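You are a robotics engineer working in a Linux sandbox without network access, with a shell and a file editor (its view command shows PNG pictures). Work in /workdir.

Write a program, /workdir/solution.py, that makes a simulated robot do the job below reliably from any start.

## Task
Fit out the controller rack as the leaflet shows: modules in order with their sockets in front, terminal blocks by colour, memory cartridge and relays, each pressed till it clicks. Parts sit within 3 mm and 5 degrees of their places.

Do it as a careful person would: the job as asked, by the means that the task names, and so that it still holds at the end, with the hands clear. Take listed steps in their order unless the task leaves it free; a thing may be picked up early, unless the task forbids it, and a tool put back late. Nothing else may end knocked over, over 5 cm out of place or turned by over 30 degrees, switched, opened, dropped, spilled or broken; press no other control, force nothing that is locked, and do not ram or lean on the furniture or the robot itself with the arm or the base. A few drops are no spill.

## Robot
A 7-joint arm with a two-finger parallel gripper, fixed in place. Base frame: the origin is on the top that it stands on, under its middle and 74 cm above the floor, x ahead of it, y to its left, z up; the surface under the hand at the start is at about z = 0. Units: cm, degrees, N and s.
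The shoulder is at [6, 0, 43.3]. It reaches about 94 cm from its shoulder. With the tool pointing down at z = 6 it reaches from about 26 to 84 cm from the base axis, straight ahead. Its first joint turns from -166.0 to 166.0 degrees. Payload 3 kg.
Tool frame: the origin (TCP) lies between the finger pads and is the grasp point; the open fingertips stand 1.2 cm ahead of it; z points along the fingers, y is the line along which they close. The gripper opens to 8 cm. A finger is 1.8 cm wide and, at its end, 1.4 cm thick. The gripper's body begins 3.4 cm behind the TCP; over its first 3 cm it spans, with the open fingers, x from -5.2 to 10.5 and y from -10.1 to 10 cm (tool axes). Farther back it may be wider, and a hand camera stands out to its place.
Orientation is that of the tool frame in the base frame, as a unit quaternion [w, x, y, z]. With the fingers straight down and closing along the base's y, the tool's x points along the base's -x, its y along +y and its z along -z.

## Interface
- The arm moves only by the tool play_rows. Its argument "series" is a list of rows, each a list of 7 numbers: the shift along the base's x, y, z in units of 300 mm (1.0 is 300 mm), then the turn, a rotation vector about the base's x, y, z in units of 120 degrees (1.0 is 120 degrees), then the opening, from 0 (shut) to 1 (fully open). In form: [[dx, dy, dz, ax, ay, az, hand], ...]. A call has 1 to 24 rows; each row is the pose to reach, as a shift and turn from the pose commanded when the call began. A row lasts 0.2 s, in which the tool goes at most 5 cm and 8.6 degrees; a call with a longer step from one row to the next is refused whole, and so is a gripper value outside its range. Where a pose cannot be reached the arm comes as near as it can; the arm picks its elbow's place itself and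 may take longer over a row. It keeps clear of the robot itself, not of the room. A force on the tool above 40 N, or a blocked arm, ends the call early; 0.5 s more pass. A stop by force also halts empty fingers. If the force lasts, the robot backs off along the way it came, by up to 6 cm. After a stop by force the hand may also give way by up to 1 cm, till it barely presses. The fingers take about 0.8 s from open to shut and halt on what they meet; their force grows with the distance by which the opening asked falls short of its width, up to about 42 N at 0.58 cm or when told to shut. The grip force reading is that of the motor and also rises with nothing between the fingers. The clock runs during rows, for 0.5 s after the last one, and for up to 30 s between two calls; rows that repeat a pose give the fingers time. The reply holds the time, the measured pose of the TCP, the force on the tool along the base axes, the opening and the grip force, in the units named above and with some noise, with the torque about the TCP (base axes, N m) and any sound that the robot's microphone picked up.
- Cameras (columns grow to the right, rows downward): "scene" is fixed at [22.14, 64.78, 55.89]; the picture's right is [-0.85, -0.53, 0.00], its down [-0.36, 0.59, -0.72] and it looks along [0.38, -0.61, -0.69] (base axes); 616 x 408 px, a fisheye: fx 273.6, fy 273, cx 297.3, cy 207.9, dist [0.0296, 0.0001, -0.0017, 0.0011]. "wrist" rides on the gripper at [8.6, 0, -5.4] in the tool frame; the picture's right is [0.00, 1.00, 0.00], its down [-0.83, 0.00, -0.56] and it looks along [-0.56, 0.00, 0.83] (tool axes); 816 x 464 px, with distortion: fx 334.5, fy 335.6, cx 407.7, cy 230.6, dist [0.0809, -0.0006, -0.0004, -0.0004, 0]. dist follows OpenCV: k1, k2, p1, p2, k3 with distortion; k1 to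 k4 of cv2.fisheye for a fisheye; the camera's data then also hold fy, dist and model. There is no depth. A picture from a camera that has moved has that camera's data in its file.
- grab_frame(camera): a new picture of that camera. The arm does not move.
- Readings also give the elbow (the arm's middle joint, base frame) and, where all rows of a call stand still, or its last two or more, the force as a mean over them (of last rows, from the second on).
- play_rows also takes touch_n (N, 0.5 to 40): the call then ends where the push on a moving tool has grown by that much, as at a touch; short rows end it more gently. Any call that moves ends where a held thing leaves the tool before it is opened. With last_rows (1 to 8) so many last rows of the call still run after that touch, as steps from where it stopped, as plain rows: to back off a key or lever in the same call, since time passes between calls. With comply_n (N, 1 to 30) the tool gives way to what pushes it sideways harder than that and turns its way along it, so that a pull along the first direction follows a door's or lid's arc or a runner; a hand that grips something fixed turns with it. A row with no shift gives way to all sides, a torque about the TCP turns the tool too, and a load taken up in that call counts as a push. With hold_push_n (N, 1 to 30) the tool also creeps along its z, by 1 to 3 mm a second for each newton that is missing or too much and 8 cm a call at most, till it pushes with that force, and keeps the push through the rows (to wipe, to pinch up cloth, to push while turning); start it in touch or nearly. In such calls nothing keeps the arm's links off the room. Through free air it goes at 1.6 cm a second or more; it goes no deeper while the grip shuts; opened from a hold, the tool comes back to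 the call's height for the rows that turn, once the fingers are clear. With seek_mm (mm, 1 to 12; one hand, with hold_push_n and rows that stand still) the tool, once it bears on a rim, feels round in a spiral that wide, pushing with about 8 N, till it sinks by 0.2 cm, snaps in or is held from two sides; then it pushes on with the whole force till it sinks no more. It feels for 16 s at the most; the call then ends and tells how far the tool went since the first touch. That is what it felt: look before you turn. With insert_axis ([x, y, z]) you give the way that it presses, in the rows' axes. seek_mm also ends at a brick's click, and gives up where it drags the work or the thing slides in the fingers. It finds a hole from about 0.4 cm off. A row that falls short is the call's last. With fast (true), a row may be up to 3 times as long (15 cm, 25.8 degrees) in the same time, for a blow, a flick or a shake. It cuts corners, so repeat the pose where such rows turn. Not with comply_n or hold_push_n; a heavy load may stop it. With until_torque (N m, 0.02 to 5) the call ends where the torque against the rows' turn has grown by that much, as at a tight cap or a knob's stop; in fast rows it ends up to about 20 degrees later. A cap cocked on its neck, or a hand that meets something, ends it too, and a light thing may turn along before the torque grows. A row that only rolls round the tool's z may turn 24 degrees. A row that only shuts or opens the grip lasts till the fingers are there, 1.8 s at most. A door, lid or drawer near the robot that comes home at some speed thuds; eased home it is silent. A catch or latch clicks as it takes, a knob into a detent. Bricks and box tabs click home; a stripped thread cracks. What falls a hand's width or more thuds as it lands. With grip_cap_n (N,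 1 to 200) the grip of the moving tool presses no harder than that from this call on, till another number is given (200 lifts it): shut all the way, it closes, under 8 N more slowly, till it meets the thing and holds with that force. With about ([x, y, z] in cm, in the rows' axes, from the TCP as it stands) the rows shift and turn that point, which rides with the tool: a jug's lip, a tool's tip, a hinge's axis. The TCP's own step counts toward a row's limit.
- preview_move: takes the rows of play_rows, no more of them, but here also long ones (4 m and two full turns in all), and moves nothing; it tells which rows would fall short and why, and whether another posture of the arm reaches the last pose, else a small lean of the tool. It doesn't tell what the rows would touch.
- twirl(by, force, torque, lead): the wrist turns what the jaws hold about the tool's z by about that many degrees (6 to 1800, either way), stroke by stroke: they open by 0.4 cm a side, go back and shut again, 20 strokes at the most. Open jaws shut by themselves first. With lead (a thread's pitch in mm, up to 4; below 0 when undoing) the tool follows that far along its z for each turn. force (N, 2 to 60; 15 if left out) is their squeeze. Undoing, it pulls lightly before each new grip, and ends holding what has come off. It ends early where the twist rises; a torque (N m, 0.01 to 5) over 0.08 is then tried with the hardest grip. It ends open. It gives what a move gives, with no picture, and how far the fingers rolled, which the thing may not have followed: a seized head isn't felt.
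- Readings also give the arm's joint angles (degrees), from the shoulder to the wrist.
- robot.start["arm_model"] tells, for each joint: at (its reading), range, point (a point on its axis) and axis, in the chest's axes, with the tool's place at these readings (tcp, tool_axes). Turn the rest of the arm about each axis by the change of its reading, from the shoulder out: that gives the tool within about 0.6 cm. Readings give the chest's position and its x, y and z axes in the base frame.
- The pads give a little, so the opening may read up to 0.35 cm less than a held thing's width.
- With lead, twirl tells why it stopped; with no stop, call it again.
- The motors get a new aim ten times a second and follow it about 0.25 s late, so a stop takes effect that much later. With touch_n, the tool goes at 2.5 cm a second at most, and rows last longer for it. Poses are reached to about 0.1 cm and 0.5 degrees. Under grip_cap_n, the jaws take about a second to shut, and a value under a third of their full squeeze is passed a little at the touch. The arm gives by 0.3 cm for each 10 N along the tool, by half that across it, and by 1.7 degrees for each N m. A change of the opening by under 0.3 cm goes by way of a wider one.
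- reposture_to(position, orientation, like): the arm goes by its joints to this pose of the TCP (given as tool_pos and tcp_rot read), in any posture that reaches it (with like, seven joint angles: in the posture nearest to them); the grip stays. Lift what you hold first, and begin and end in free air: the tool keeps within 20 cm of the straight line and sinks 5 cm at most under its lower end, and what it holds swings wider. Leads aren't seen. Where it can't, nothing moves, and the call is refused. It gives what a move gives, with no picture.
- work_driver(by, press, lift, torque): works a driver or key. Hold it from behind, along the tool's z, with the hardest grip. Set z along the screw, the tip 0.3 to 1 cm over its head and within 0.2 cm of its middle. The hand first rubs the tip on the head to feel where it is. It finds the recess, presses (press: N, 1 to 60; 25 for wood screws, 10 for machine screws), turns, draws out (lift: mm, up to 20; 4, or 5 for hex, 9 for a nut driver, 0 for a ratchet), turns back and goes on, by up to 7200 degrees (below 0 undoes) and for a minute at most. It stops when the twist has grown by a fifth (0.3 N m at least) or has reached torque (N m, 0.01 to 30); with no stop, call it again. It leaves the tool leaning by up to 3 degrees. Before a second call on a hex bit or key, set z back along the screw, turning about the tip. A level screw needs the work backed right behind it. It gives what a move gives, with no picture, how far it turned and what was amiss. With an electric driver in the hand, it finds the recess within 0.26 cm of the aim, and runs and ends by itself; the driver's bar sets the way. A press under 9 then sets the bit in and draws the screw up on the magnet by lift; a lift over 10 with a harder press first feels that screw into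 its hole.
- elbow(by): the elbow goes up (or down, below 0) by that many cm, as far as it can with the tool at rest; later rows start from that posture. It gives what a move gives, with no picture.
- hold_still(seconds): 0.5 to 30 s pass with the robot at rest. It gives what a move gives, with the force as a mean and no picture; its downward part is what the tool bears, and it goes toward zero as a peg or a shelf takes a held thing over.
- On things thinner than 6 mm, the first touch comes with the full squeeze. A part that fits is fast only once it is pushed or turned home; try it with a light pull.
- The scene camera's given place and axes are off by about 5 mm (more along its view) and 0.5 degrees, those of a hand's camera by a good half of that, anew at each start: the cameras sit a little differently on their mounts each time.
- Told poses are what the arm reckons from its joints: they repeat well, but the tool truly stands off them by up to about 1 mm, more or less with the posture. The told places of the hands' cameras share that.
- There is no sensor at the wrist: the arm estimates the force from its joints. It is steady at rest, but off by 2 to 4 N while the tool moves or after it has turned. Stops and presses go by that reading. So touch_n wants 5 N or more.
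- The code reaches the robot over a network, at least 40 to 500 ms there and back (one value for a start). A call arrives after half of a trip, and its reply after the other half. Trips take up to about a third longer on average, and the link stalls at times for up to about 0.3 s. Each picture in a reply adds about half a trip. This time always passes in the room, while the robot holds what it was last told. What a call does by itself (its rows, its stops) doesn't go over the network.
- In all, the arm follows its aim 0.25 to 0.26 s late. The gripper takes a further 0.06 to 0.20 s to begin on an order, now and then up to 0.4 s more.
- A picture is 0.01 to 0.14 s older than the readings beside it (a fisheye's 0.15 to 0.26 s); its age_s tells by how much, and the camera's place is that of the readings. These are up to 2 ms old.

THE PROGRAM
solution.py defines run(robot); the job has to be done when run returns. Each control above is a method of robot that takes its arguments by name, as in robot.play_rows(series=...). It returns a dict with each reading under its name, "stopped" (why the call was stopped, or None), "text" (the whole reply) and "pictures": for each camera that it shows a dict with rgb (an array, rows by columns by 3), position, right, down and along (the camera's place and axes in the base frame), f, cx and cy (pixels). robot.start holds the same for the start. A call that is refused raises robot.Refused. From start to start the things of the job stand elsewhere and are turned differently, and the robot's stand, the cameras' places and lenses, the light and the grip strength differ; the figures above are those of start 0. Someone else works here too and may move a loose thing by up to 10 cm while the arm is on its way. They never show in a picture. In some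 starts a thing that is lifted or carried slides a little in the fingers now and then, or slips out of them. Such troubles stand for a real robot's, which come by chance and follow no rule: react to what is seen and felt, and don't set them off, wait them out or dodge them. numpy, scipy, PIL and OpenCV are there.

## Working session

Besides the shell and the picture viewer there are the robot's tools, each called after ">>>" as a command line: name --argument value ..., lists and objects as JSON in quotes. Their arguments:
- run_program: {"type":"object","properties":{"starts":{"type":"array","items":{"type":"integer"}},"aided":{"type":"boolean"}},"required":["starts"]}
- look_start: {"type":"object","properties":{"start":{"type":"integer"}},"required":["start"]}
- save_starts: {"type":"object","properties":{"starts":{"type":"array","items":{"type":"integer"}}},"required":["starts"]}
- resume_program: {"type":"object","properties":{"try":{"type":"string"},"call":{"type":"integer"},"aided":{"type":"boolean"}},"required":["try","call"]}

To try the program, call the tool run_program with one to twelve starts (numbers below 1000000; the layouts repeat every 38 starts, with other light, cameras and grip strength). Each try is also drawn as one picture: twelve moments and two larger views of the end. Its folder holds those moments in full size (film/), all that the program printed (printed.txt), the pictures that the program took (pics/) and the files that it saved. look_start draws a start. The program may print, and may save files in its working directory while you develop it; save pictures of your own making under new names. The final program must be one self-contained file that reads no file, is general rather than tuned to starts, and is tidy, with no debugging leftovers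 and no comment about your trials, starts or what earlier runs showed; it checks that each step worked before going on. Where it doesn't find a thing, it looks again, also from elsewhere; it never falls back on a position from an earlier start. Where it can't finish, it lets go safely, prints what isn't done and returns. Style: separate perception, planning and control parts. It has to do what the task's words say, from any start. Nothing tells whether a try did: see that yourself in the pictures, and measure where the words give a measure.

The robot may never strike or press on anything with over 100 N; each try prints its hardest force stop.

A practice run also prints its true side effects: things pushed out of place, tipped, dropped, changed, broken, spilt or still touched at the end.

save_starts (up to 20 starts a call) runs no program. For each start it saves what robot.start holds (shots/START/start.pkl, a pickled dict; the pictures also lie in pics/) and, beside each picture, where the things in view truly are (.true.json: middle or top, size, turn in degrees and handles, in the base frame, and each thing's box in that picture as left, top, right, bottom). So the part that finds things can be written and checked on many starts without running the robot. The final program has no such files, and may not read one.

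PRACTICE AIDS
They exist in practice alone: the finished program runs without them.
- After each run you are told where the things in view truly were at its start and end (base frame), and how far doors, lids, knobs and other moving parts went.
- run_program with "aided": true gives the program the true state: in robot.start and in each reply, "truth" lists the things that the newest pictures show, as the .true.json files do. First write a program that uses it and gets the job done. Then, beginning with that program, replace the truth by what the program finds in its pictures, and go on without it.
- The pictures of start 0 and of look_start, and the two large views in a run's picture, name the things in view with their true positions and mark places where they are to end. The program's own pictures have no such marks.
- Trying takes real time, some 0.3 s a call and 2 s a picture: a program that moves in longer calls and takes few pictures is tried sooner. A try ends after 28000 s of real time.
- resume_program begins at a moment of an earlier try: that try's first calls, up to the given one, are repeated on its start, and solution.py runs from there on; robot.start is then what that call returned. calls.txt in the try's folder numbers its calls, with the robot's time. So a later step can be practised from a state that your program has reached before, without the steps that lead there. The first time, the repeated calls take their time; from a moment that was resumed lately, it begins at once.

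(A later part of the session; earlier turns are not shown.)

```bash
cd /workdir && cat src/b_perception.py
```

```text
# ======================================================================================
# Perception
# ======================================================================================

# For each coloured tone: its hue, the hue's tolerance and the saturation from which it counts.
HUES = {RED: (0, 10, 0.28), ORANGE: (22, 10, 0.42), YELLOW: (47, 11, 0.44), GREEN: (132, 30, 0.18),
        BLUE: (225, 18, 0.26)}
TABLE_CHROMA = np.array([0.19, -0.19], np.float32)  # log red/green and log blue/green
EDGE_STEP = 0.5  # px between the samples across an edge
LIKELY, SURE = 1.05, 1.4  # qualities of a match
LEANING_HANDICAP = 0.1
SLIDES = (-1, -0.5, 0, 0.5, 1), (-0.5, 0, 0.5, 1), (-36, -24, -12, 0, 12, 24, 36)  # along the tool's x and z, about its y


def sample(image, pixels, interpolation=cv2.INTER_LINEAR):
    """The image's values at a grid of pixel places."""
    return cv2.remap(image, pixels.astype(np.float32), None, interpolation, borderMode=cv2.BORDER_REPLICATE)


class Camera:
    """The wrist camera: its lens, its place on the tool and its colour balance."""

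    def __init__(self, picture, tool, opening):
        self.height, self.width = picture["rgb"].shape[:2]
        self.focal = np.array([picture["f"], picture.get("fy", picture["f"])], float)
        self.centre = np.array([picture["cx"], picture["cy"]], float)
        self.distortion = np.array(picture.get("dist", np.zeros(5)), float)
        axes = np.column_stack([picture[key] for key in ("right", "down", "along")])
        self.mount = invert(tool) @ make_pose(turn(turn_vector(axes)), picture["position"])
        shanks = [[(0.5, side * (opening / 2 + y), z) for y in np.linspace(1.3, 1.7, 9)]
                  for side in (-1, 1) for z in np.linspace(-2.0, -1.5, 9)]
        pixels = self.project(apply(invert(self.mount), shanks))
        white = np.median(sample(np.asarray(picture["rgb"], np.float32), pixels), axis=(0, 1)) + 1
        self.gains = (white.mean() / white).astype(np.float32)
        self.table_chroma, self.table_value = TABLE_CHROMA, float(white.mean())

    def project(self, points):
        """Pixels of points in the camera's frame; those behind it land far outside the picture."""
        flat = points[..., :2] / np.maximum(points[..., 2:], 1e-3)
        flat = flat / np.maximum(length(flat)[..., None] / 2.5, 1)
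        x, y = flat[..., 0], flat[..., 1]
        k1, k2, p1, p2, k3 = self.distortion
        r2 = x * x + y * y
        radial = 1 + r2 * (k1 + r2 * (k2 + r2 * k3))
        bent = np.stack([x * radial + 2 * p1 * x * y + p2 * (r2 + 2 * x * x),
                         y * radial + p1 * (r2 + 2 * y * y) + 2 * p2 * x * y], -1)
        return bent * self.focal + self.centre

    def rays(self, pixels):
        bent = (np.asarray(pixels, float).reshape(-1, 1, 2) - self.centre) / self.focal
        flat = cv2.undistortPoints(bent, np.eye(3), self.distortion).reshape(-1, 2)
        return unit(np.column_stack([flat, np.ones(len(flat))]))

    def tone_maps(self, image):
        """For each tone, how well each pixel of a balanced image shows it (0 to 255)."""
        smooth = cv2.GaussianBlur(image, (0, 0), 0.9) + 1
        hue, saturation, value = cv2.split(cv2.cvtColor(smooth, cv2.COLOR_RGB2HSV))
        chroma = np.log(smooth[..., ::2] / smooth[..., 1:2])
        table = length(chroma[::4, ::4] - TABLE_CHROMA) < 0.09
        if table.mean() > 0.08:
            self.table_chroma = np.median(chroma[::4, ::4][table], axis=0)
            self.table_value = float(np.median(value[::4, ::4][table]))
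        brightness = np.log(value / self.table_value)
        brownness = chroma @ self.table_chroma / (self.table_chroma @ self.table_chroma)
        grey = ramp(brownness, 0.7, 0.5) * ramp(saturation, 0.38, 0.26)
        bright = 1 / (1 + np.exp(-(brightness + 0.22) / 0.16))
        black = ramp(brightness, -0.7, -1.0) * ramp(saturation, 0.55, 0.4)
        maps = {tone: ramp(abs((hue - centre + 180) % 360 - 180), 1.3 * width, 0.7 * width)
                * ramp(saturation, least, least + 0.12) for tone, (centre, width, least) in HUES.items()}
        maps[LIGHT] = grey * np.sqrt(bright)
        maps[DARK] = np.maximum(grey * np.sqrt(1 - bright), black)
        maps[BLACK] = np.maximum(grey * (1 - bright), black)
        maps[SHADE] = 1 - bright
        maps[TABLE] = ramp(length(chroma - self.table_chroma), 0.16, 0.09) * (1 - black)
        maps[ANY] = np.full_like(value, 0.5)
        return np.stack([(255 * maps[tone]).astype(np.uint8) for tone in range(ANY + 1)])


class View:
    """One wrist picture with the tool pose at which it was taken."""

    def __init__(self, camera, picture, tool, opening):
        self.camera, self.tool = camera, tool
        self.image = np.asarray(picture["rgb"], np.float32) * camera.gains
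        self.maps = camera.tone_maps(self.image)
        self.fingers = [Thing(FINGER, pose) for pose in finger_poses(tool, opening)]

    @property
    def pose(self):
        return self.tool @ self.camera.mount

    @property
    def eye(self):
        return self.pose[:3, 3]

    def project(self, points):
        return self.camera.project(apply(invert(self.pose), points))

    def rays(self, pixels):
        return self.camera.rays(pixels) @ self.pose[:3, :3].T

    def contains(self, pixels, border=0):
        limit = np.array([self.camera.width, self.camera.height]) - 1 - border
        return ((pixels >= border) & (pixels <= limit)).all(-1)

    def shows(self, tones, pixels):
        """How well the pixels show the tones, from 0 to 1."""
        columns = np.clip(np.rint(pixels[..., 0]), 0, self.camera.width - 1).astype(int)
        rows = np.clip(np.rint(pixels[..., 1]), 0, self.camera.height - 1).astype(int)
        return self.maps[tones, rows, columns] / np.float32(255)

    def depth_of(self, things, rays):
        """Distance along each ray to the fingers or the nearest of the things."""
        eye = self.eye
        return np.min([thing.trace(eye, rays)[0] for thing in [*self.fingers, *things]], axis=0)

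    def sees(self, points, things):
        offsets = points - self.eye
        return self.contains(self.project(points)) & (self.depth_of(things, unit(offsets)) > length(offsets))

    def scale_at(self, point):
        """Pixels per cm."""
        return self.camera.focal[0] / max((point - self.eye) @ self.pose[:3, 2], 4.0)


def tone_weights(shape, tones, covered):
    """For a drawn shape, weights that reward each tone where it is due, and punish the body's tone around it."""
    width = max(2, round(0.11 * np.sqrt(covered.sum())))
    rim = cv2.dilate(covered.astype(np.uint8), np.ones((2 * width + 1,) * 2, np.uint8)).astype(bool) & ~covered
    weights = {tone: (tones == tone) / np.sqrt((tones == tone).sum() + 0.1 * covered.sum() + 1)
               for tone in set(shape.tones) - {ANY}}
    weights[shape.tones[0]] = weights[shape.tones[0]] - rim / np.sqrt(rim.sum() + 1)
    total = sum(abs(weight).sum() for weight in weights.values()) + 1e-9
    return {tone: (weight / total).astype(np.float32) for tone, weight in weights.items()}


def agreement(thing, view, others, samples=64):
    """How well the picture's tones agree with the thing (-1 to 1), and the share of it that is in sight."""
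    eye = view.eye
    ahead = unit(thing.middle - eye)
    right = unit(np.cross(view.pose[:3, 1], ahead))
    steps = np.linspace(-1.25, 1.25, samples) * thing.shape.radius
    points = thing.middle + steps[None, :, None] * right + steps[:, None, None] * np.cross(ahead, right)
    rays, pixels = unit(points - eye).reshape(-1, 3), view.project(points)
    inside = view.contains(pixels)
    if not inside.any():
        return 0.0, 0.0
    depth, tones = (a.reshape(inside.shape) for a in thing.trace(eye, rays))
    covered = np.isfinite(depth)
    behind = view.depth_of(others, rays).reshape(inside.shape)
    open_ = inside & (behind > np.where(covered, depth - 0.3, length(thing.middle - eye)))
    score = seen = 0.0
    for tone, weight in tone_weights(thing.shape, tones, covered).items():
        score += (weight * (2 * view.shows(tone, pixels) - 1))[open_].sum()
        seen += abs(weight)[open_].sum()
    return score / (seen + 1e-6), (open_ & covered).sum() / max(covered.sum(), 1)


def search(shape, rotations, view, place, level, reach, others, count=1):
    """Slides drawings of the shape over a level around a place; returns the best (score, pose) pairs."""
    eye = view.eye
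    centre = np.array([place[0], place[1], level + shape.size.min() / 2])
    stretch = min(length(centre - eye) / max(eye[2] - centre[2], 1), 2.5) if shape.radius < 10 else 1
    cell = min(shape.radius * np.sqrt(stretch) / 15, 0.6)
    inner, outer = int(1.25 * shape.radius * stretch / cell), int(reach / cell)
    steps = cell * np.arange(-inner - outer, inner + outer + 1)
    points = centre + steps[None, :, None] * X + steps[:, None, None] * Y
    pixels = view.project(points)
    open_ = view.sees(points.reshape(-1, 3), others).reshape(pixels.shape[:2])
    evidence = {tone: ((sample(view.maps[tone], pixels) / 127.5 - 1) * open_).astype(np.float32)
                for tone in set(shape.tones) - {ANY}}
    window = points[outer:outer + 2 * inner + 1, outer:outer + 2 * inner + 1]
    rays = unit(window - eye).reshape(-1, 3)
    found = []
    for rotation in rotations:
        pose = shape.resting(rotation, place, level)
        depth, tones = (a.reshape(window.shape[:2]) for a in Thing(shape, pose).trace(eye, rays))
        scores = sum(cv2.matchTemplate(evidence[tone], weight, cv2.TM_CCORR)
                     for tone, weight in tone_weights(shape, tones, np.isfinite(depth)).items())
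        _, best, _, (column, row) = cv2.minMaxLoc(scores)
        found.append((best, shifted(pose, cell * np.array([column - outer, row - outer, 0]))))
    distinct = []
    for score, pose in sorted(found, key=lambda pair: -pair[0]):
        if len(distinct) < count and all(pose_gap(pose, other)[1] > 25 for _, other in distinct):
            distinct.append((score, pose))
    return distinct


def visible_edges(thing, view, others):
    """Edge pieces in sight: their points, pixels, half spans and normals in the picture, and the tones beside them."""
    middles, spans, first, second, rounding = thing.shape.edges()
    eye = view.eye
    towards = unit(apply(invert(thing.pose), eye) - middles)
    a, b = (towards * first).sum(1, keepdims=True), (towards * second).sum(1, keepdims=True)
    outward = unit(np.where(a * b < 0, first * abs(b) + second * abs(a), first + second))
    points = apply(thing.pose, middles + rounding[:, None] * (outward - first - second))
    spans = spans @ thing.pose[:3, :3].T
    pixels = view.project(points)
    along = (view.project(points + spans) - view.project(points - spans)) / 2
    least, most = np.minimum(a, b)[:, 0], np.maximum(a, b)[:, 0]
    keep = np.flatnonzero(view.contains(pixels, 5) & (length(along) > 0.6) & (most > 0.08)
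                          & ((least < 0) | (least > 0.2)))
    if len(keep):
        offsets = apply(thing.pose, middles[keep]) - eye
        keep = keep[thing.trace(eye, unit(offsets))[0] > length(offsets) - 0.06]
    if not len(keep):
        return None
    points, pixels, along = points[keep], pixels[keep], along[keep]
    normals = unit(along[:, ::-1] * (1, -1))
    clear, tones = np.ones(len(keep), bool), []
    for side in (-1, 1):
        tones.append(thing.trace(eye, view.rays(pixels + side * 1.5 * normals))[1])
        clear &= view.depth_of(others, view.rays(pixels + side * 2.5 * normals)) > length(points - eye) - 0.3
    return [array[clear] for array in (points, pixels, along, normals, *tones)] if clear.any() else None


def edge_evidence(thing, view, others, offsets, pivot, axes):
    """For each edge piece in sight: how it moves with the pose, and the contrast and merit at each offset across it."""
    edges = visible_edges(thing, view, others)
    if edges is None:
        return None
    points, pixels, along, normals, before, after = edges
    wide = np.concatenate([offsets[0] - EDGE_STEP * np.arange(3, 0, -1), offsets,
                           offsets[-1] + EDGE_STEP * np.arange(1, 4)])
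    line = pixels[:, None] + wide[None, :, None] * normals[:, None]
    colours = np.mean([sample(view.image, line + k * along[:, None], cv2.INTER_CUBIC)
                       for k in np.linspace(-0.9, 0.9, 5)], axis=0)
    contrast = length(colours[:, 5:-1] + colours[:, 4:-2] - colours[:, 2:-4] - colours[:, 1:-5]) / 2
    change = view.shows(after[:, None], line) - view.shows(before[:, None], line)
    fitting = np.clip(0.4 + 1.5 * (change[:, 6:] - change[:, :-6]), 0.05, 1)
    strength = np.maximum(contrast - 3, 0)
    slope = np.column_stack([((view.project(points + 0.01 * axis) - pixels) * normals).sum(1) / 0.01
                             for axis in np.eye(3)])
    motion = np.hstack([slope @ axes, np.radians(np.cross(points - pivot, slope)) @ axes])
    return motion, contrast, fitting * strength / (strength + 12)


def coarse_step(motion, merit, offsets, spread):
    """The pose change, drawn from within the spread, that lays the most edge pieces on likely edges."""
    random = np.random.default_rng(0)
    rows = np.arange(0, len(motion), 1 + len(motion) // 250)
    best = np.zeros(6)
    for narrowing, blur in ((1, 2.5), (0.35, 1.5), (0.12, 1.0)):
        soft = cv2.GaussianBlur(merit[rows].astype(np.float32), (15, 1), blur)
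        steps = np.vstack([best, best + narrowing * spread * random.standard_normal((2000, 6))])
        columns = np.rint((steps @ motion[rows].T - offsets[0]) / EDGE_STEP).astype(int)
        within = np.clip(columns, 0, len(offsets) - 1)
        scores = (soft[np.arange(len(rows)), within] * (within == columns)).mean(1)
        best = steps[(scores - 0.002 * ((steps / spread) ** 2).sum(1)).argmax()]
    return best


def fit_edges(thing, views, spread, others, axes=np.eye(3)):
    """Refines a pose on the edges in the views; returns it with the share of edge pieces that were found.

    `spread` is the uncertainty of the given pose: three shifts along `axes` and three turns about them.
    """
    spread = np.maximum(np.array(spread, float), 1e-4)
    pivot = thing.middle
    scale = max(view.scale_at(pivot) for view in views)
    first_reach = np.clip(2 * scale * (spread[:3].max() + np.radians(spread[3:].max()) * thing.shape.radius / 2), 4, 30)

    def changed(by):
        rotation = turn(axes @ by[3:])
        return make_pose(rotation, pivot + axes @ by[:3] - rotation @ pivot) @ thing.pose

    change, support = np.zeros(6), 0.0
    for stage, reach in enumerate((int(first_reach), 4, 3)):
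        offsets = np.arange(-reach, reach + 0.1, EDGE_STEP)
        moved = Thing(thing.shape, changed(change))
        evidence = [edge_evidence(moved, view, others, offsets, moved.middle, axes) for view in views]
        evidence = [found for found in evidence if found is not None]
        if not evidence:
            return thing.pose, 0.0
        motion, contrast, merit = (np.vstack(column) for column in zip(*evidence))
< truncated lines 276-344 >
..."
    marks = np.array([(x, y, 1) for x in (-11, 11) for y in (-3, 3)], float)
    seen = [(view.tool, apply(invert(view.pose) @ pose, marks)) for view, pose in sightings]
    rough = levelled(sightings[-1][1])

    def unpack(values):
        return (camera.mount @ make_pose(turn(values[3:6]), values[:3]),
                rough @ make_pose(turn(Z * values[9]), values[6:9]))

    def errors(values):
        mount, rack = unpack(values)
        misses = [(apply(tool @ mount, points) - apply(rack, marks)).ravel() / (0.002 * length(points).mean())
                  for tool, points in seen]
        return np.concatenate(misses + [values[:6] / 0.5, [rack[2, 3] / 0.04]])

    camera.mount, rack_pose = unpack(least_squares(errors, np.zeros(10), loss="soft_l1").x)
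    return rack_pose


def find_leaflet(views, rack, others):
    """The pose of the leaflet, which stands behind the rack and faces it, or None."""
    others = [*others, Thing(Shape([box(90, (-90, 7), (0, 0.5))]), rack.pose)]
    rotations = [turn(Z * angle) @ rack.pose[:3, :3] for angle in range(-30, 31, 2)]
    rough = [search(LEAFLET_FOOT, rotations, view, apply(rack.pose, (0, 25, 0)), 0, 30, others)[0] for view in views]
    grid = np.stack(np.meshgrid(np.arange(-60, 60.1, 0.5), np.arange(0.5, 12, 0.5), 0), -1)[:, :, 0]
    best = 0.45, None
    for _, foot in sorted(rough, key=lambda pair: -pair[0])[:3]:
        pose = foot @ make_pose(LEAFLET_LEAN, (0, 0, 0.15))
        points = apply(pose, grid)
        paper = sum((view.shows(LIGHT, view.project(points)) - 0.3)
                    * view.sees(points.reshape(-1, 3), others).reshape(grid.shape[:2]) for view in views)
        covered = np.convolve(paper.sum(0), np.ones(int(2 * LEAFLET.size[0])), "same")
        pose = pose @ make_pose(position=grid[0, covered.argmax()] * X)
        for spread in ((1, 0.5, 0, 0, 0, 1.5), (0.4, 0.2, 0.1, 0.5, 0, 0.5)):
            pose, support = fit_edges(Thing(LEAFLET, pose), views, spread, others, foot[:3, :3])
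        if support > best[0]:
            best = support, pose
    return best[1]


def unexplained_patches(view, known):
    """For each tone, the (pixel, area in px) of the patches that no known thing accounts for."""
    stride = 3
    pixels = np.stack(np.meshgrid(np.arange(1, view.camera.width, stride), np.arange(1, view.camera.height, stride)), -1)
    rays, eye = view.rays(pixels), view.eye
    nearest, due = np.full(len(rays), np.inf), np.full(len(rays), TABLE)
    for thing in [*view.fingers, *known]:
        depth, tones = thing.trace(eye, rays)
        due[depth < nearest] = tones[depth < nearest]
        nearest = np.minimum(nearest, depth)
    due = due.reshape(pixels.shape[:2])
    greys = (LIGHT, DARK, BLACK)
    patches = {}
    for tone in (*HUES, LIGHT, BLACK):
        alike = (tone,) if tone in HUES else greys
        explained = cv2.dilate(np.isin(due, (*alike, SHADE, ANY)).astype(np.uint8), np.ones((5, 5), np.uint8))
        shown = np.max([view.shows(other, pixels) for other in alike], axis=0) > 0.55
        mask = cv2.morphologyEx((shown & (explained == 0)).astype(np.uint8), cv2.MORPH_CLOSE, np.ones((3, 3), np.uint8))
        mask = cv2.morphologyEx(mask, cv2.MORPH_OPEN, np.ones((2, 2), np.uint8))
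        _, _, stats, centres = cv2.connectedComponentsWithStats(mask)
        patches[tone] = [(stride * centre, stride ** 2 * area) for centre, area in zip(centres[1:], stats[1:, 4])]
    return patches


class Scene:
    """What is known of the room, kept up to date from each view."""

    def __init__(self, camera, parts):
        self.camera, self.parts = camera, parts
        self.rack, self.leaflet, self.stand = Thing(RACK), Thing(LEAFLET), Thing(ROBOT_STAND, np.eye(4))
        self.held = None
        self.spots = np.array(list(itertools.product(range(-30, 31, 3), range(-24, 19, 3), [0])), float)
        self.bare = np.zeros(len(self.spots), bool)

    def known(self, besides=None):
        things = (self.rack, self.leaflet, self.stand, *self.parts)
        return [thing for thing in things if thing.pose is not None and thing is not besides]

    def loose(self):
        return [part for part in self.parts if not part.seated and part is not self.held]

    def missing(self):
        return [part for part in self.loose() if part.pose is None]

    def obstacles(self, besides=None):
        """The known things, with the leaflet's stand or, while that is not found, all the room where it may be."""
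        if self.rack.pose is None:
            tall = Thing(Shape([box(150, 150, (0, 26))]), np.eye(4))
        elif self.leaflet.pose is None:
            tall = Thing(Shape([box(40, (0, 30), (-17, 0))]), self.rack.pose @ make_pose(LEAFLET_LEAN, (0, 13, 0)))
        else:
            tall = Thing(LEAFLET_WITH_STAND, self.leaflet.pose)
        return [*self.known(besides), tall]

    def hidden(self, point, eyes, besides=None):
        """For each place of the camera, whether a known thing stands between it and the point."""
        offsets = eyes - point
        depths = np.array([thing.trace(point, unit(offsets))[0] for thing in self.known(besides)])
        return ((depths > 0.5) & (depths < length(offsets))).any(0)

    def open_ground(self):
        return X * 50 if self.rack.pose is None else apply(self.rack.pose, (0, -12, 0))

    def bare_spots(self):
        """Places where bare table was seen, and for each the share of such places around it."""
        spots = self.spots[self.bare]
        around = (length(spots[:, None] - spots) < 14).sum(1)
        return apply(self.rack.pose, spots), around / around.max(initial=1)

    def with_all_seated_but(self, last):
        """A copy of the scene as it will be when only that part is left."""
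        future = copy.copy(self)
        future.parts = [copy.copy(part) for part in self.parts if part is not last]
        for part in future.parts:
            part.pose = part.seats(self.rack.pose)[0]
        return future

    def observe(self, view):
        """Follows the loose parts that the view shows where they were, and looks in it for the others."""
        for part in self.loose():
            if part.pose is not None:
                self.follow(part, view)
        for small in (False, True):
            wanted = [part for part in self.loose() if part.seen_in is not view and part.reversible == small]
            patches = unexplained_patches(view, self.known()) if wanted else {}
            for part in sorted(wanted, key=lambda part: (part.pose is not None, -part.sighting)):
                self.discover(part, view, patches[part.shape.tones[0]])
        spots = apply(self.rack.pose, self.spots)
        shown = view.sees(spots, self.known())
        around = spots[:, None] + 1.5 * CORNER_SIGNS * (1, 1, 0)
        self.bare[shown] = view.shows(TABLE, view.project(around[shown])).mean(1) > 0.7

    def follow(self, part, view):
        others = self.known(part)
        score, seen = agreement(part, view, others)
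        if seen < 0.4:
            return
        if leans(part.pose):
            quality, pose = judge_leaning(part.shape, part.pose, view, others)
            quality -= LEANING_HANDICAP
        else:
            quality, pose = judge(part.shape, part.pose, view, (0.25, 0.25, 0, 0, 0, 4), others)
        if not part.reversible:
            straight, reversed_ = (agreement(Thing(part.shape, pose @ end), view, others)[0] for end in BOTH_ENDS)
            if reversed_ > straight + 0.05:
                quality, pose = quality + reversed_ - straight, pose @ HALF_TURN
        fallen = quarter_turns_from_upright(pose) > 0
        if (quality < SURE or fallen or leans(pose)) and (seen > 0.75 or part.disturbed):
            credit = -0.08 if fallen else 0.15 * (quality > LIKELY)
            quality, pose = best_of([(quality + credit, pose), self.match(part, view, part.middle, 2.5)])
        if quality > LIKELY:
            self.record(part, view, pose, quality)
        elif score < 0 and seen > 0.7:
            part.lose()

    def discover(self, part, view, patches):
        matches = []
        for pixel, area in sorted(patches, key=lambda patch: -patch[1]):
            place = ground_point(view, pixel, part.shape.size.min() / 2)
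            size = np.sqrt(area) / view.scale_at(place)
            if (len(matches) < (6 if part.pose is None else 2) and 0.45 * part.shape.radius < size < 15 and length(place - self.rack.middle) < 60
                    and view.sees(place[None], [thing for thing in self.known() if thing.shape.radius > 20])[0]):
                matches.append(self.match(part, view, place, 1 + 0.7 * size))
        quality, pose = best_of(matches)
        if quality > (LIKELY + 0.1 if part.pose is None else SURE + 0.1):
            middle = apply(pose, part.shape.middle)
            if all(length(other.middle - middle) > 1 for other in self.known(part)):
                self.record(part, view, pose, quality)

    def match(self, part, view, point, reach):
        """The best (quality, pose) of the part, resting in any way on any surface near the line of sight to a point."""
        shape, others = part.shape, self.known(part)
        places = []
        for level in RESTING_LEVELS:
            place = ground_point(view, view.project(point), level + shape.size.mean() / 2)
            if level == 0 or (abs(self.heights_around(place, 0.7 * shape.radius) - level) < 0.15).any():
                places.append((place, level))
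        upright = headings(12, 180 if part.reversible else 360)
        fallen = [heading @ side for heading in headings(12)
                  for side in [*ON_A_SIDE[:2 if part.reversible else 4], UPSIDE_DOWN]]
        matches = []
        for rotations, handicap in ((upright, 0), (fallen, 0.08 + 0.14 * ramp(view.scale_at(point), 22, 14))):
            rough = [found for place, level in places
                     for found in search(shape, rotations, view, place, level, reach, others, count=4) if found[0] > 0]
            for _, pose in sorted(rough, key=lambda found: -found[0])[:6]:
                quality, pose = judge(shape, pose, view, (0.25, 0.25, 0, 0, 0, 7), others)
                matches.append((quality - handicap, pose))
            if not rough or best_of(matches)[0] > SURE:
                break
        quality, pose = best_of(matches)
        if part.disturbed and matches and quality < SURE + 0.15:
            middle = apply(pose, shape.middle)
            if Obstacles(others).distances(middle)[:-1].min() < shape.radius + 0.5:
                level = apply(pose, shape.corners)[:, 2].min()
                rough = search(shape, all_attitudes(part.reversible), view, middle, level, shape.radius, others, count=10)
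                rough += sorted(matches, key=lambda match: -match[0])[:3]
                leaning = best_of(judge_leaning(shape, guess, view, others) for _, guess in rough)
                return best_of([(quality, pose), (leaning[0] - handicap - LEANING_HANDICAP, leaning[1])])
        return quality, pose

    def heights_around(self, place, radius):
        """Heights of the rack and the seated parts around a place."""
        above = place * (1, 1, 0) + 500 * Z
        steps = np.linspace(-radius, radius, 5)
        rays = unit(np.array(list(itertools.product(steps, steps, [-500]))))
        fixed = [self.rack, *(part for part in self.parts if part.seated)]
        return np.maximum(500 - np.min([thing.trace(above, rays)[0] for thing in fixed], axis=0), 0)

    def record(self, part, view, pose, quality):
        """Takes over a newly seen pose, unless it only repeats one that was seen better."""
        there = Thing(part.shape, pose)
        seen = agreement(there, view, self.known(part))[1]
        sighting = length(there.middle - view.eye) * (1 + 3 * ramp(quality, SURE, LIKELY)) / seen ** 2
        if sighting > 350:
            return
        if part.pose is None or sighting < 1.3 * part.sighting or (
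                length(apply(pose, part.shape.corners) - apply(part.pose, part.shape.corners)).max() > sighting / 60):
            note("record", part.name, "%.2f %.0f" % (quality, sighting), apply(pose, part.shape.middle), turn_vector(pose[:3, :3]).round()) if part.pose is None or pose_gap(pose, part.pose)[0] > 0.3 or pose_gap(pose, part.pose)[1] > 8 else 0
            part.pose, part.sighting = pose, sighting
        part.seen_in = view

    def locate_held(self, view, grip):
        """Where the held part sits in the tool frame, given where it sat before it perhaps slid; None if it isn't seen."""
        shape, others = self.held.shape, self.known(self.held)

        def refined(pose, shift, angle):
            return judge(shape, pose, view, (shift, 0.03, 0.7 * shift, 0.25, angle, 0.25), others, view.tool[:3, :3])

        quality, pose = refined(view.tool @ grip, 0.1, 0.5)
        if quality < SURE + 0.3:
            x, z, angle = np.array(list(itertools.product(*SLIDES))).T[..., None]
            slid = view.tool @ make_pose(turn(angle * Y), x * X + z * Z) @ grip
            rough = sorted(slid, key=lambda guess: -agreement(Thing(shape, guess), view, [], 32)[0])[:8]
            better = best_of(refined(refined(guess, 0.4, 5)[1], 0.15, 2) for guess in [pose, *rough])
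            note("  slid? %.2f %.2f" % (quality, better[0]), *np.round(pose_gap(pose, better[1]), 2))
            quality, pose = best_of([(quality + 0.15, pose), better])
        note("  in hand %.2f" % quality, (invert(view.tool) @ pose @ invert(grip))[:3, 3], turn_vector((invert(view.tool) @ pose @ invert(grip))[:3, :3]))
        return invert(view.tool) @ pose if quality > LIKELY - 0.1 else None

    def sits_right(self, part, view):
        """Whether the view shows the part in its seat; None if it shows too little of it."""
        others, seat = self.known(part), part.pose
        if agreement(part, view, others)[1] < 0.3:
            return None
        pose, support = fit_edges(part, [view], (0.1, 0.1, 0.1, 1, 1, 1), others)
        score = agreement(Thing(part.shape, pose), view, others)[0]
        distance, angle = pose_gap(pose, seat, part.shape.middle)
        note("  check", part.name, "%.2f %.2f  %.2f %.1f" % (score, support, distance, angle))
        return bool(score + support > 0.6 and distance < 0.35 and angle < 5)

    def locate_rack(self, view):
        """The rack's pose as this view shows it, which cancels the arm's small errors in this posture."""
        seated = [part for part in self.parts if part.seated]
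        boxes = RACK.boxes + [(centre + part.seat, *rest) for part in seated for centre, *rest in part.shape.boxes]
        others = [thing for thing in self.known(self.rack) if thing not in seated]
        pose, support = fit_edges(Thing(Shape(boxes), self.rack.pose), [view], (0.1, 0.1, 0.05, 0.1, 0.1, 0.2), others)
        note("  rack %.2f" % support, apply(invert(self.rack.pose) @ pose, self.held.seat) - self.held.seat)
        return pose if support > 0.4 else self.rack.pose
```

```bash
cd /workdir && sed -n 274,346p src/b_perception.py
```

```text
            return thing.pose, 0.0
        motion, contrast, merit = (np.vstack(column) for column in zip(*evidence))
        left, middle, right = contrast[:, :-2], contrast[:, 1:-1], contrast[:, 2:]
        peaks = merit[:, 1:-1] * ((middle > left) & (middle >= right))
        places = offsets[1:-1] + EDGE_STEP * np.clip((right - left) / (2 * abs(2 * middle - left - right) + 1e-6), -1, 1)
        step = coarse_step(motion, merit, offsets, spread) if stage == 0 else np.zeros(6)
        rows = np.arange(len(motion))
        for tolerance in (1.5, 1.0, 0.7):
            misses = places - (motion @ step)[:, None]
            weights = peaks / (1 + (misses / tolerance) ** 2) ** 1.5
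            chosen = weights.argmax(1)
            weighted = 2 * motion.T * weights[rows, chosen]
            step = np.linalg.solve(weighted @ motion + np.diag(spread ** -2),
                                   weighted @ places[rows, chosen] - change / spread ** 2)
        change += step
        support = ((abs(misses[rows, chosen]) < 1.0) & (peaks[rows, chosen] > 0.08)).sum() / (len(rows) + 3)
    return changed(change), support


def headings(step, full=360):
    return [turn(Z * angle) for angle in np.arange(0, full, step)]


def all_attitudes(reversible):
    """Rotations about 22 degrees apart."""
    tilts = [turn(X * tilt) @ spin for tilt in np.arange(0, 181, 22.5)
             for spin in headings(22.5 / max(np.sin(np.radians(tilt)), 0.01), 180 if reversible else 360)]
    return [heading @ tilt for heading in headings(22.5) for tilt in tilts]


def ground_point(view, pixel, level):
    ray = view.rays(pixel)[0]
    return view.eye + ray * (level - view.eye[2]) / min(ray[2], -0.1)


def judge(shape, pose, view, spread, others, axes=np.eye(3)):
    """Fits a pose to a view; returns how good the match is (0 to 2) and the fitted pose."""
    pose, support = fit_edges(Thing(shape, pose), [view], spread, others, axes)
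    score, seen = agreement(Thing(shape, pose), view, others)
    return (score + support) * ramp(seen, 0.1, 0.5), pose


def judge_leaning(shape, pose, view, others):
    """The same for a thing that leans: it lies just as far from the camera as makes it bear on something."""
    obstacles, offsets = Obstacles(others), np.arange(-6, 6, 0.1)
    for shift, angle in ((0.3, 10), (0.2, 6), (0.1, 3)):
        poses = shifted(pose, offsets[:, None] * unit(apply(pose, shape.middle) - view.eye))
        pose = poses[(abs(obstacles.clearance(shape, poses, 1)) + 0.04 * abs(offsets)).argmin()]
        quality, pose = judge(shape, pose, view, np.repeat((shift, angle), 3), others)
    return quality, pose


def best_of(matches):
    return max(matches, key=lambda match: match[0], default=(0.0, None))


def find_rack(view, others):
    """The rack's pose as it appears in the view, or None if the view doesn't show it well."""
    for _, rough in search(RACK, headings(5), view, ground_point(view, view.camera.centre, 0), 0, 55, others, count=3):
        rotations = [turn(Z * angle) @ rough[:3, :3] for angle in (-4, -2, 0, 2, 4)]
        rough = search(RACK, rotations, view, rough[:3, 3], 0, 3, others)[0][1]
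        fits = [fit_edges(Thing(RACK, rough @ ends), [view], (0.5, 0.5, 0.3, 0, 0, 1.2), others)[0]
                for ends in BOTH_ENDS]
        quality, pose = best_of(judge(RACK, fit, view, (0.15, 0.15, 0.3, 0.6, 0.6, 0.4), others) for fit in fits)
        if quality > SURE:
            return pose
    return None


def calibrate(camera, sightings):
    """Finds the camera's true mount from (view, apparent rack pose) pairs; returns the rack's true pose."""
    marks = np.array([(x, y, 1) for x in (-11, 11) for y in (-3, 3)], float)
    seen = [(view.tool, apply(invert(view.pose) @ pose, marks)) for view, pose in sightings]
```

```bash
cd /workdir && cat src/c_planning.py
```

```text
# ======================================================================================
# Planning
# ======================================================================================

TOOL_DOWN = np.diag([-1.0, 1.0, -1.0])
READY_POSTURE = (0, 0, 125, 0, 55, 0)  # joints 2 to 7: the elbow up, the tool down and high over the table
TRAVEL_CLEARANCE = 2.0
PICK_HOVER = 5.6
PLACE_HOVERS = (2.2, 3.8, 5.5, 7.4, 9.4, 12)
SET_DOWN_COST = 7.0

# Choices of a grasp, each with its cost: the depth of the pads' middle under the part's top, and the room between
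# each open finger and the part.
GRASP_DEPTHS = ((1.3, 0.0), (0.7, 0.2), (0.4, 0.8), (0.1, 1.8), (-0.2, 3.5))
FINGER_GAPS = ((0.5, 0.0), (0.22, 1.5))
GRASP_TILTS = (0, 8, 16, 24, 31, 40, 48, 55)


def joint_travel(a, b):
    """Roughly how far the hand moves between two postures."""
    return length((a - b) * (1, 0.9, 0.7, 0.7, 0.4, 0.4, 0.25))


def unhooking(joints):
    """Postures that straighten the elbow by degrees, which takes the forearm off the mast."""
    return joints - np.outer((15, 30, 45, 60), np.eye(7)[3])


def over_the_top(joints):
    """Postures that lead from behind the mast, with the arm upright over its shoulder, to the ready posture."""
    onward = ((-55, 0, 50, 0, 40, 0), (-35, 0, 100, 0, 55, 0), READY_POSTURE)
    return np.array([(*joints[:3], 45, *joints[4:])] + [(joints[0], *rest) for rest in onward])


class Grasp(NamedTuple):
    """A way to hold a part, or a stack of such ways."""
    hold: np.ndarray  # the tool's pose in the part's frame
    width: float
    opening: float
    cost: float = 0.0

    def select(self, index):
        return Grasp(*(np.asarray(field)[index] for field in self))


class Stop(NamedTuple):
    """Where the hand takes or leaves a part, and where it hovers before that."""
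    contact: np.ndarray
    hover: np.ndarray
    posture: np.ndarray


class Transfer(NamedTuple):
    """A way to bring a part to its seat or, where no grasp allows that, to a better place on the table."""
    cost: float
    grasp: Grasp
    pick: Stop
    place: Stop
    target: np.ndarray
    seats: bool


def grasps_of(shape, pose):
    """All the grasps from above on two opposite faces of a resting part."""
    vertical = abs(pose[2, :3]).argmax()
    up = np.eye(3)[vertical] * np.sign(pose[2, vertical])
    centre, half = shape.centres[0], shape.halves[0]
    tilts = np.unique(np.outer((-1, 1), GRASP_TILTS))
    grasps = []
    for closing, across in itertools.permutations({0, 1, 2} - {vertical}):
        line, side = np.eye(3)[closing], np.eye(3)[across]
        middle = np.where(line, shape.middle, centre)
        rotations = turn(tilts[:, None] * line) @ np.column_stack([np.cross(up, line), line, -up])
        for (depth, depth_cost), (gap, gap_cost), offset, end in itertools.product(
                GRASP_DEPTHS, FINGER_GAPS, (0, -1, 1), BOTH_ENDS):
            if depth < half[vertical]:
                pads = middle + up * (half[vertical] - depth) + side * offset * 0.55 * half[across]
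                cost = depth_cost + gap_cost + 2 * abs(offset) + 0.5 * (closing != 1)
                grasps += [(hold, shape.size[closing], shape.size[closing] + 2 * gap, cost)
                           for hold in make_pose(rotations, pads - PAD_AHEAD * rotations[:, :, 2]) @ end]
    return Grasp(*map(np.array, zip(*grasps)))


def skewed(shape, pose, grasps):
    """Variants of the plainer grasps that are turned about the vertical, so that shutting turns the part."""
    plain = grasps.select(grasps.cost < 1.4)
    angles = np.array([-26, -18, -10, 10, 18, 26])
    about = make_pose(position=shape.middle)
    skews = about @ make_pose(turn(angles[:, None] * pose[2, :3])) @ invert(about)
    holds = (skews @ plain.hold[:, None]).reshape(-1, 4, 4)
    openings = np.minimum(plain.opening[:, None] / np.cos(np.radians(angles)) + abs(angles) / 24, FULL_OPENING).ravel()
    grasps = Grasp(holds, np.repeat(plain.width, len(angles)), openings, (plain.cost[:, None] + abs(angles) / 8).ravel())
    return grasps.select(np.min([gap_to_part(shape, FINGER, finger, 0.5)
                                 for finger in finger_poses(holds, openings)], axis=0) > 0.15)


def gap_to_part(shape, limb, poses, enough):
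    """The gap between a part and a piece of the hand, for poses of that piece in the part's frame."""
    return Obstacles([Thing(shape, make_pose(position=100 * Z))]).clearance(limb, shifted(poses, 100 * Z), enough)


def squared(shape, hold):
    """The hold once the shut pads have centred the part and turned it flat against them."""
    line = hold[:3, 1]
    face = np.eye(3)[abs(line).argmax()] * np.sign(line[abs(line).argmax()])
    rotation = turn(unit(np.cross(line, face)) * angle_between(line, face)) @ hold[:3, :3]
    return make_pose(rotation, np.where(face, shape.middle, hold[:3, 3]))


def tilt_cost(poses, holds):
    """What the tool's lean costs, for each hold (rows) and each pose of the part (columns)."""
    tilt = angle_between(holds[:, None, :3, 2], -poses[None, :, 2, :3])
    return np.where(tilt < 62, (tilt / 35) ** 2, np.inf)


class Kinematics:
    """The arm's chain of joints, from the model that the robot gives at the start. Works on stacks of postures."""

    def __init__(self, start):
        model = start["arm_model"]
        chest = make_pose(np.transpose(start["chest axes"]), start["chest position"])
        self.home = np.array(model["at"], float)
        self.low, self.high = np.array(model["range"], float).T
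        self.points, self.axes = apply(chest, model["point"]), unit(np.array(model["axis"]) @ chest[:3, :3].T)
        self.tool = chest @ make_pose(turn(turn_vector(np.transpose(model["tool_axes"]))), model["tcp"])

    def forward(self, joints):
        """The tool's poses, and a point on each joint's axis with its direction."""
        rotation, origin = np.tile(np.eye(3), (len(joints), 1, 1)), np.zeros((len(joints), 3))
        points, axes = [], []
        for point, axis, angles in zip(self.points, self.axes, (joints - self.home).T):
            points.append(rotation @ point + origin)
            axes.append(rotation @ axis)
            rotation = rotation @ turn(angles[:, None] * axis)
            origin = points[-1] - rotation @ point
        return make_pose(rotation, origin) @ self.tool, np.stack(points, 1), np.stack(axes, 1)

    def tool_at(self, posture):
        return self.forward(posture[None])[0][0]

    def plain_postures(self, tools):
        """Rough postures with the elbow up."""
        wrists = tools[:, :3, 3] - 20.7 * tools[:, :3, 2] - self.points[0]
        azimuth = np.degrees(np.arctan2(wrists[:, 1], wrists[:, 0]))
        yaw = np.degrees(np.arctan2(-tools[:, 0, 1] - tools[:, 1, 0], tools[:, 1, 1] - tools[:, 0, 0]))
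        joints = np.tile((0.0, 30, 0, 125, 0, 25, 0), (len(tools), 1))
        joints[:, 0], joints[:, 6] = azimuth, (azimuth - yaw + 225) % 360 - 225
        return joints

    def inverse(self, tools, seeds=None):
        """Postures near the seeds that reach the poses, and how strained they are (inf where out of reach)."""
        seeds = self.plain_postures(tools) if seeds is None else np.broadcast_to(seeds, (len(tools), 7))
        joints = np.clip(seeds, self.low, self.high)
        stiffness = np.array([0.3, 0.05, 3, 0.05, 0.15, 0.05, 0.05])
        for pull in np.geomspace(0.3, 1e-5, 18):
            reached, points, axes = self.forward(joints)
            error = np.hstack([tools[:, :3, 3] - reached[:, :3, 3],
                               0.4 * turn_vector(tools[:, :3, :3] @ reached[:, :3, :3].swapaxes(1, 2))])
            slopes = np.dstack([np.radians(np.cross(axes, reached[:, None, :3, 3] - points)), 0.4 * axes])
            excess = joints - np.clip(joints, self.low + 10, self.high - 10)
            barrier = 30.0 * (excess != 0)
            normal = slopes @ slopes.swapaxes(1, 2) + np.eye(7) * (pull * (stiffness + barrier) + pull / 5)[:, None]
            wanted = slopes @ error[..., None] - pull * (stiffness * (joints - seeds) + barrier * excess)[..., None]
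            step = np.linalg.solve(normal, wanted)[..., 0]
            joints = np.clip(joints + step / np.maximum(abs(step).max(1, keepdims=True) / 25, 1), self.low, self.high)
        room = np.minimum(joints - self.low, self.high - joints).min(1)
        strain = (3 * ramp(room, 18, 2) ** 2 + 4 * ramp(joints[:, 3], 65, 40) ** 2
                  + (joints[:, 2] / 50) ** 2 + (joints[:, 4] / 90) ** 2)
        return joints, np.where((length(error) < 0.1) & (room > 2) & (joints[:, 3] > 40), strain, np.inf)


class Planner:
    """Chooses grasps, viewpoints and routes that keep clear of what the scene holds."""

    def __init__(self, kinematics, scene):
        self.kinematics, self.scene = kinematics, scene

    def clearance(self, obstacles, joints, opening, load):
        """Tool poses and clearances at the postures; `load` is None or a thing posed in the tool frame."""
        tools, points, _ = self.kinematics.forward(joints)
        gaps = [obstacles.hand_clearance(tools, opening, TRAVEL_CLEARANCE), obstacles.arm_clearance(tools, points)]
        if load:
            gaps.append(obstacles.clearance(load.shape, tools @ load.pose, TRAVEL_CLEARANCE))
        return tools, np.min(gaps, axis=0)

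    def route(self, start, goal, opening, load=None):
        """The postures through which the arm passes freely from one posture to another, or None."""
        obstacles = Obstacles(self.scene.obstacles(self.scene.held))
        ends, end_gaps = self.clearance(obstacles, np.array([start, goal]), opening, load)
        end_gaps = np.minimum(0.6 * end_gaps, end_gaps - 0.2)

        def free(a, b):
            tools, gaps = self.clearance(obstacles, np.linspace(a, b, 2 + int(joint_travel(a, b))), opening, load)
            away = length(tools[:, None, :3, 3] - ends[:, :3, 3])
            needed = np.minimum((end_gaps + 0.15 * np.maximum(away - 4, 0) ** 1.5).min(1), TRAVEL_CLEARANCE)
            return (gaps >= needed).all()

        offsets = np.array([(up, *aside) for up in (0, 4, 8, 13, 20, 28) for aside in ((0, 0), (8, 0), (18, 0), (0, 5))])
        stages = []
        for tool, posture in zip(ends, (start, goal)):
            inward = unit((self.scene.open_ground() - tool[:3, 3]) * (1, 1, 0))
            outward = unit((tool[:3, 3] - self.kinematics.points[0]) * (1, 1, 0))
            postures, strain = self.kinematics.inverse(shifted(tool, offsets @ (Z, inward, outward)), posture)
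            stages.append([posture] + [via for via in postures[1:][np.isfinite(strain[1:])]])
        leaves = functools.cache(lambda side, k: k == 0 or free(stages[side][0], stages[side][k]))

        def effort(pair):
            first, second = stages[0][pair[0]], stages[1][pair[1]]
            return (joint_travel(start, first) + joint_travel(first, second) + joint_travel(second, goal)
                    + 10 * np.count_nonzero(pair))

        for i, j in sorted(itertools.product(*(range(len(stage)) for stage in stages)), key=effort):
            if leaves(0, i) and leaves(1, j) and free(stages[0][i], stages[1][j]):
                return [stage[k] for stage, k in zip(stages, (i, j)) if k]
        return None

    def viewpoints(self, target, distance, side, slant, joints):
        """(tool pose, posture) pairs, best first, from which the camera sees the target.

        The camera should stand `slant` degrees off the vertical, toward the direction `side`.
        """
        yaw, lean, scale = np.array(list(itertools.product(range(0, 360, 15), (-12, 0, 12, 25, 40), (1, 0.85, 1.25)))).T
        mount = self.scene.camera.mount
        sight = mount[:3, :3] @ unit(np.array([0, -0.1, 1]))
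        pitch = angle_between(sight, Z) - slant - lean
        rotations = turn(yaw[:, None] * Z) @ TOOL_DOWN @ turn(pitch[:, None] * Y)
        eyes = target - distance * scale[:, None] * (rotations @ sight)
        tools = make_pose(rotations, eyes - rotations @ mount[:3, 3])
        postures, strain = self.kinematics.inverse(tools)
        _, gaps = self.clearance(Obstacles(self.scene.obstacles()), postures, FULL_OPENING, None)
        cost = (strain + angle_between(np.cross(Z, rotations[:, :, 1]), unit(side * (1, 1, 0))) / 40 + abs(lean) / 15
                + 4 * abs(scale - 1) + joint_travel(joints, postures) / 300 + 6 * self.scene.hidden(target, eyes))
        cost[gaps < TRAVEL_CLEARANCE] = np.inf
        return [(tools[k], postures[k]) for k in np.argsort(cost)[:6] if np.isfinite(cost[k])]

    def rate_stops(self, part, poses, grasps, lifts, joints):
        """The cost of taking or leaving the part at each pose with each grasp, coming along `lifts`, and the stops."""
        obstacles = Obstacles(self.scene.obstacles(part))
        tools = poses @ grasps.hold
        hovers = shifted(tools, lifts)
        body = gap_to_part(part.shape, HAND, grasps.hold, 1.5)
        fingers, load = np.full(len(tools), 0.5), np.full(len(tools), 0.2)
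        for share in (0, 1, 0.15, 0.35, 0.65):
            live = np.minimum(body, fingers) > 0.08
            if live.any():
                raised = shifted(tools[live], share * lifts[live])
                body[live] = np.minimum(body[live], obstacles.clearance(HAND, raised, 1.5))
                for finger in finger_poses(raised, grasps.opening[live]) + finger_poses(raised, grasps.width[live]):
                    fingers[live] = np.minimum(fingers[live], obstacles.clearance(FINGER, finger, 0.5))
                if share > 0.2:
                    carried = shifted(poses, share * lifts)[live]
                    load[live] = np.minimum(load[live], obstacles.clearance(part.shape, carried, 0.2))
        live = np.minimum(body, fingers) > 0.08
        cost = np.where(live, 3 * ramp(body, 1.5, 0) ** 2 + 4 * ramp(fingers, 0.5, 0) ** 2 + 5 * (load < 0.05), np.inf)
        postures = np.zeros((len(tools), 7))
        if live.any():
            seeds = None
            for stage in (tools[live], hovers[live]):
                seeds, strain = self.kinematics.inverse(stage, seeds)
                gaps = obstacles.arm_clearance(*self.kinematics.forward(seeds)[:2])
                cost[live] += np.where(gaps > 0, strain / 2 + ramp(gaps, 2, 0), np.inf)
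            postures[live] = seeds
            cost += joint_travel(joints, postures) / 150
        return cost, [Stop(*fields) for fields in zip(tools, hovers, postures)]

    def rate_picks(self, part, grasps, joints, failed):
        """The same for taking the part where it stands, coming along the fingers or else from straight above."""
        lifts = -PICK_HOVER * (part.pose @ grasps.hold)[:, :3, 2]
        cost, stops = self.rate_stops(part, part.pose, grasps, lifts, joints)
        barred = np.flatnonzero(np.isinf(cost))
        if len(barred):
            lifts = np.tile(PICK_HOVER * Z, (len(barred), 1))
            for k, extra, stop in zip(barred, *self.rate_stops(part, part.pose, grasps.select(barred), lifts, joints)):
                cost[k], stops[k] = extra + 1, stop
        eyes = (np.array([stop.hover for stop in stops]) @ self.scene.camera.mount)[:, :3, 3]
        corners = apply(part.pose, part.shape.centres[0] + 0.6 * CORNER_SIGNS * part.shape.halves[0])
        cost += 8 * np.mean([self.scene.hidden(corner, eyes, part) for corner in corners], axis=0) ** 2
        return cost + failure_cost(stops, failed), stops

    def rate_places(self, part, poses, grasps, joints, failed=()):
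        obstacles = Obstacles(self.scene.obstacles(part))
        heights = np.full(len(poses), float(PLACE_HOVERS[-1]))
        for height in PLACE_HOVERS[-2::-1]:
            heights[obstacles.clearance(part.shape, shifted(poses, height * Z), 1.2) > 1.15] = height
        cost, stops = self.rate_stops(part, poses, grasps, heights[:, None] * Z, joints)
        return cost + failure_cost(stops, failed), stops

    def free_spots(self, part):
        """A few places on the bare table with room for the part, best first, each with its cost."""
        spots, openness = self.scene.bare_spots()
        room = Obstacles(self.scene.obstacles(part)).distances(spots + 2 * Z)[:, :-1].min(1)
        reach = length((spots - self.kinematics.points[0])[:, :2])
        merit = (3 * ramp(room, 11, 4) + 2 * ramp(abs(reach - 54), 6, 22) + 2 * ramp(openness, 0.85, 0.5)
                 + length(spots - part.middle) / 60)
        chosen = []
        for k in np.argsort(merit):
            if len(chosen) < 4 and room[k] > part.shape.radius + 1.5 and all(length(spots[k] - spots[chosen]) > 8):
                chosen.append(k)
        return list(zip(spots[chosen], merit[chosen]))

    def over_bare_table(self, part, tool, joints):
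        """(tool pose, posture) pairs over the free spots, with the tool turned as it is."""
        for spot, _ in self.free_spots(part):
            pose = make_pose(tool[:3, :3], spot + 14 * Z)
            postures, strain = self.kinematics.inverse(pose[None], joints)
            if np.isfinite(strain[0]):
                yield pose, postures[0]

    def resting_places(self, part, joints):
        """Poses on the bare table from which the part can be taken better, with their costs."""
        stances = [(np.eye(3), 0)] + [(turn(axis * lean), 2) for axis in (X, Y) for lean in (-6, 6)]
        if quarter_turns_from_upright(part.pose) > 0:
            stances += [(side, 2 * SET_DOWN_COST) for side in ON_A_SIDE]
        if quarter_turns_from_upright(part.pose) > 1:
            stances.append((UPSIDE_DOWN, 4 * SET_DOWN_COST))
        places = [(part.shape.resting(heading @ self.scene.rack.pose[:3, :3] @ stance, spot, 0), merit + cost)
                  for spot, merit in self.free_spots(part) for heading in headings(45) for stance, cost in stances]
        if not places:
            return np.zeros((0, 4, 4)), np.zeros(0)
        poses, costs = map(np.array, zip(*places))
        plain = grasps_of(part.shape, np.eye(4))
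        best = (plain.cost + tilt_cost(np.eye(4)[None], plain.hold)[:, 0]).argsort()[:2]
        upright = np.array([levelled(pose) for pose in poses])
        onward = np.min([self.rate_places(part, upright, plain.select([k] * len(poses)), joints)[0] for k in best], axis=0)
        return poses, SET_DOWN_COST + costs + np.minimum(onward, SET_DOWN_COST)

    def cheapest(self, part, grasps, targets, target_costs, seats, joints, failed, limit=np.inf):
        """The best transfer among these grasps and targets that costs less than the limit, or None."""
        bounds = grasps.cost[:, None] + target_costs + tilt_cost(targets, grasps.hold)
        picks = {0: None} if part is self.scene.held else {}
        if not picks:
            bounds += tilt_cost(part.pose[None], grasps.hold)
        best = None
        for _ in range(60):
            order = bounds.argsort(axis=None)[:120]
            rows, columns = np.unravel_index(order[bounds.flat[order] < limit], bounds.shape)
            if not len(rows):
                break
            if any(row not in picks for row in rows):
                new = [row for row in bounds.min(1).argsort() if row not in picks][:120]
                cost, stops = self.rate_picks(part, grasps.select(new), joints, failed)
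                bounds[new] += cost[:, None]
                picks.update(zip(new, stops))
                continue
            cost, stops = self.rate_places(part, targets[columns], grasps.select(rows), joints, failed)
            cost += bounds[rows, columns]
            bounds[rows, columns] = np.inf
            k = cost.argmin()
            if cost[k] < (best.cost if best else limit):
                best = Transfer(cost[k], grasps.select(rows[k]), picks[rows[k]], stops[k], targets[columns[k]], seats)
                limit = 0.85 * cost[k] - 0.5
        return best

    def transfer(self, part, grasps, may_seat, joints, failed):
        """The best transfer of the part with one of the grasps, or None."""
        best = self.cheapest(part, grasps, part.seats(self.scene.rack.pose), 0, True, joints, failed) if may_seat else None
        if best is None or best.cost > SET_DOWN_COST + 2:
            limit = best.cost if best else np.inf
            best = self.cheapest(part, grasps, *self.resting_places(part, joints), False, joints, failed, limit) or best
        return best

    def fetch(self, part, may_seat, joints, failed):
        """The best transfer of a loose part, or None."""
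        grasps = grasps_of(part.shape, part.pose)
        return (self.transfer(part, grasps, may_seat, joints, failed)
                or self.transfer(part, skewed(part.shape, part.pose, grasps), False, joints, failed))

    def will_be_hemmed_in(self, part, joints):
        """Whether the other parts, once seated, would leave no good way to take this one."""
        later = Planner(self.kinematics, self.scene.with_all_seated_but(part))
        grasps = grasps_of(part.shape, part.pose)
        plan = later.transfer(part, grasps, True, joints, [])
        if plan and plan.cost < 2 * SET_DOWN_COST:
            return False
        now = self.transfer(part, grasps, False, joints, [])
        return now is not None and (plan is None or now.cost < plan.cost - 3)


def failure_cost(stops, failed):
    """Discourages tool poses like those that have failed."""
    tools = np.array([stop.contact for stop in stops])
    return sum(4 * ramp(length(tools[:, :3, 3] - pose[:3, 3]), 3, 1)
               * ramp(length(turn_vector(tools[:, :3, :3] @ pose[:3, :3].T)), 25, 0) for pose in failed)
```

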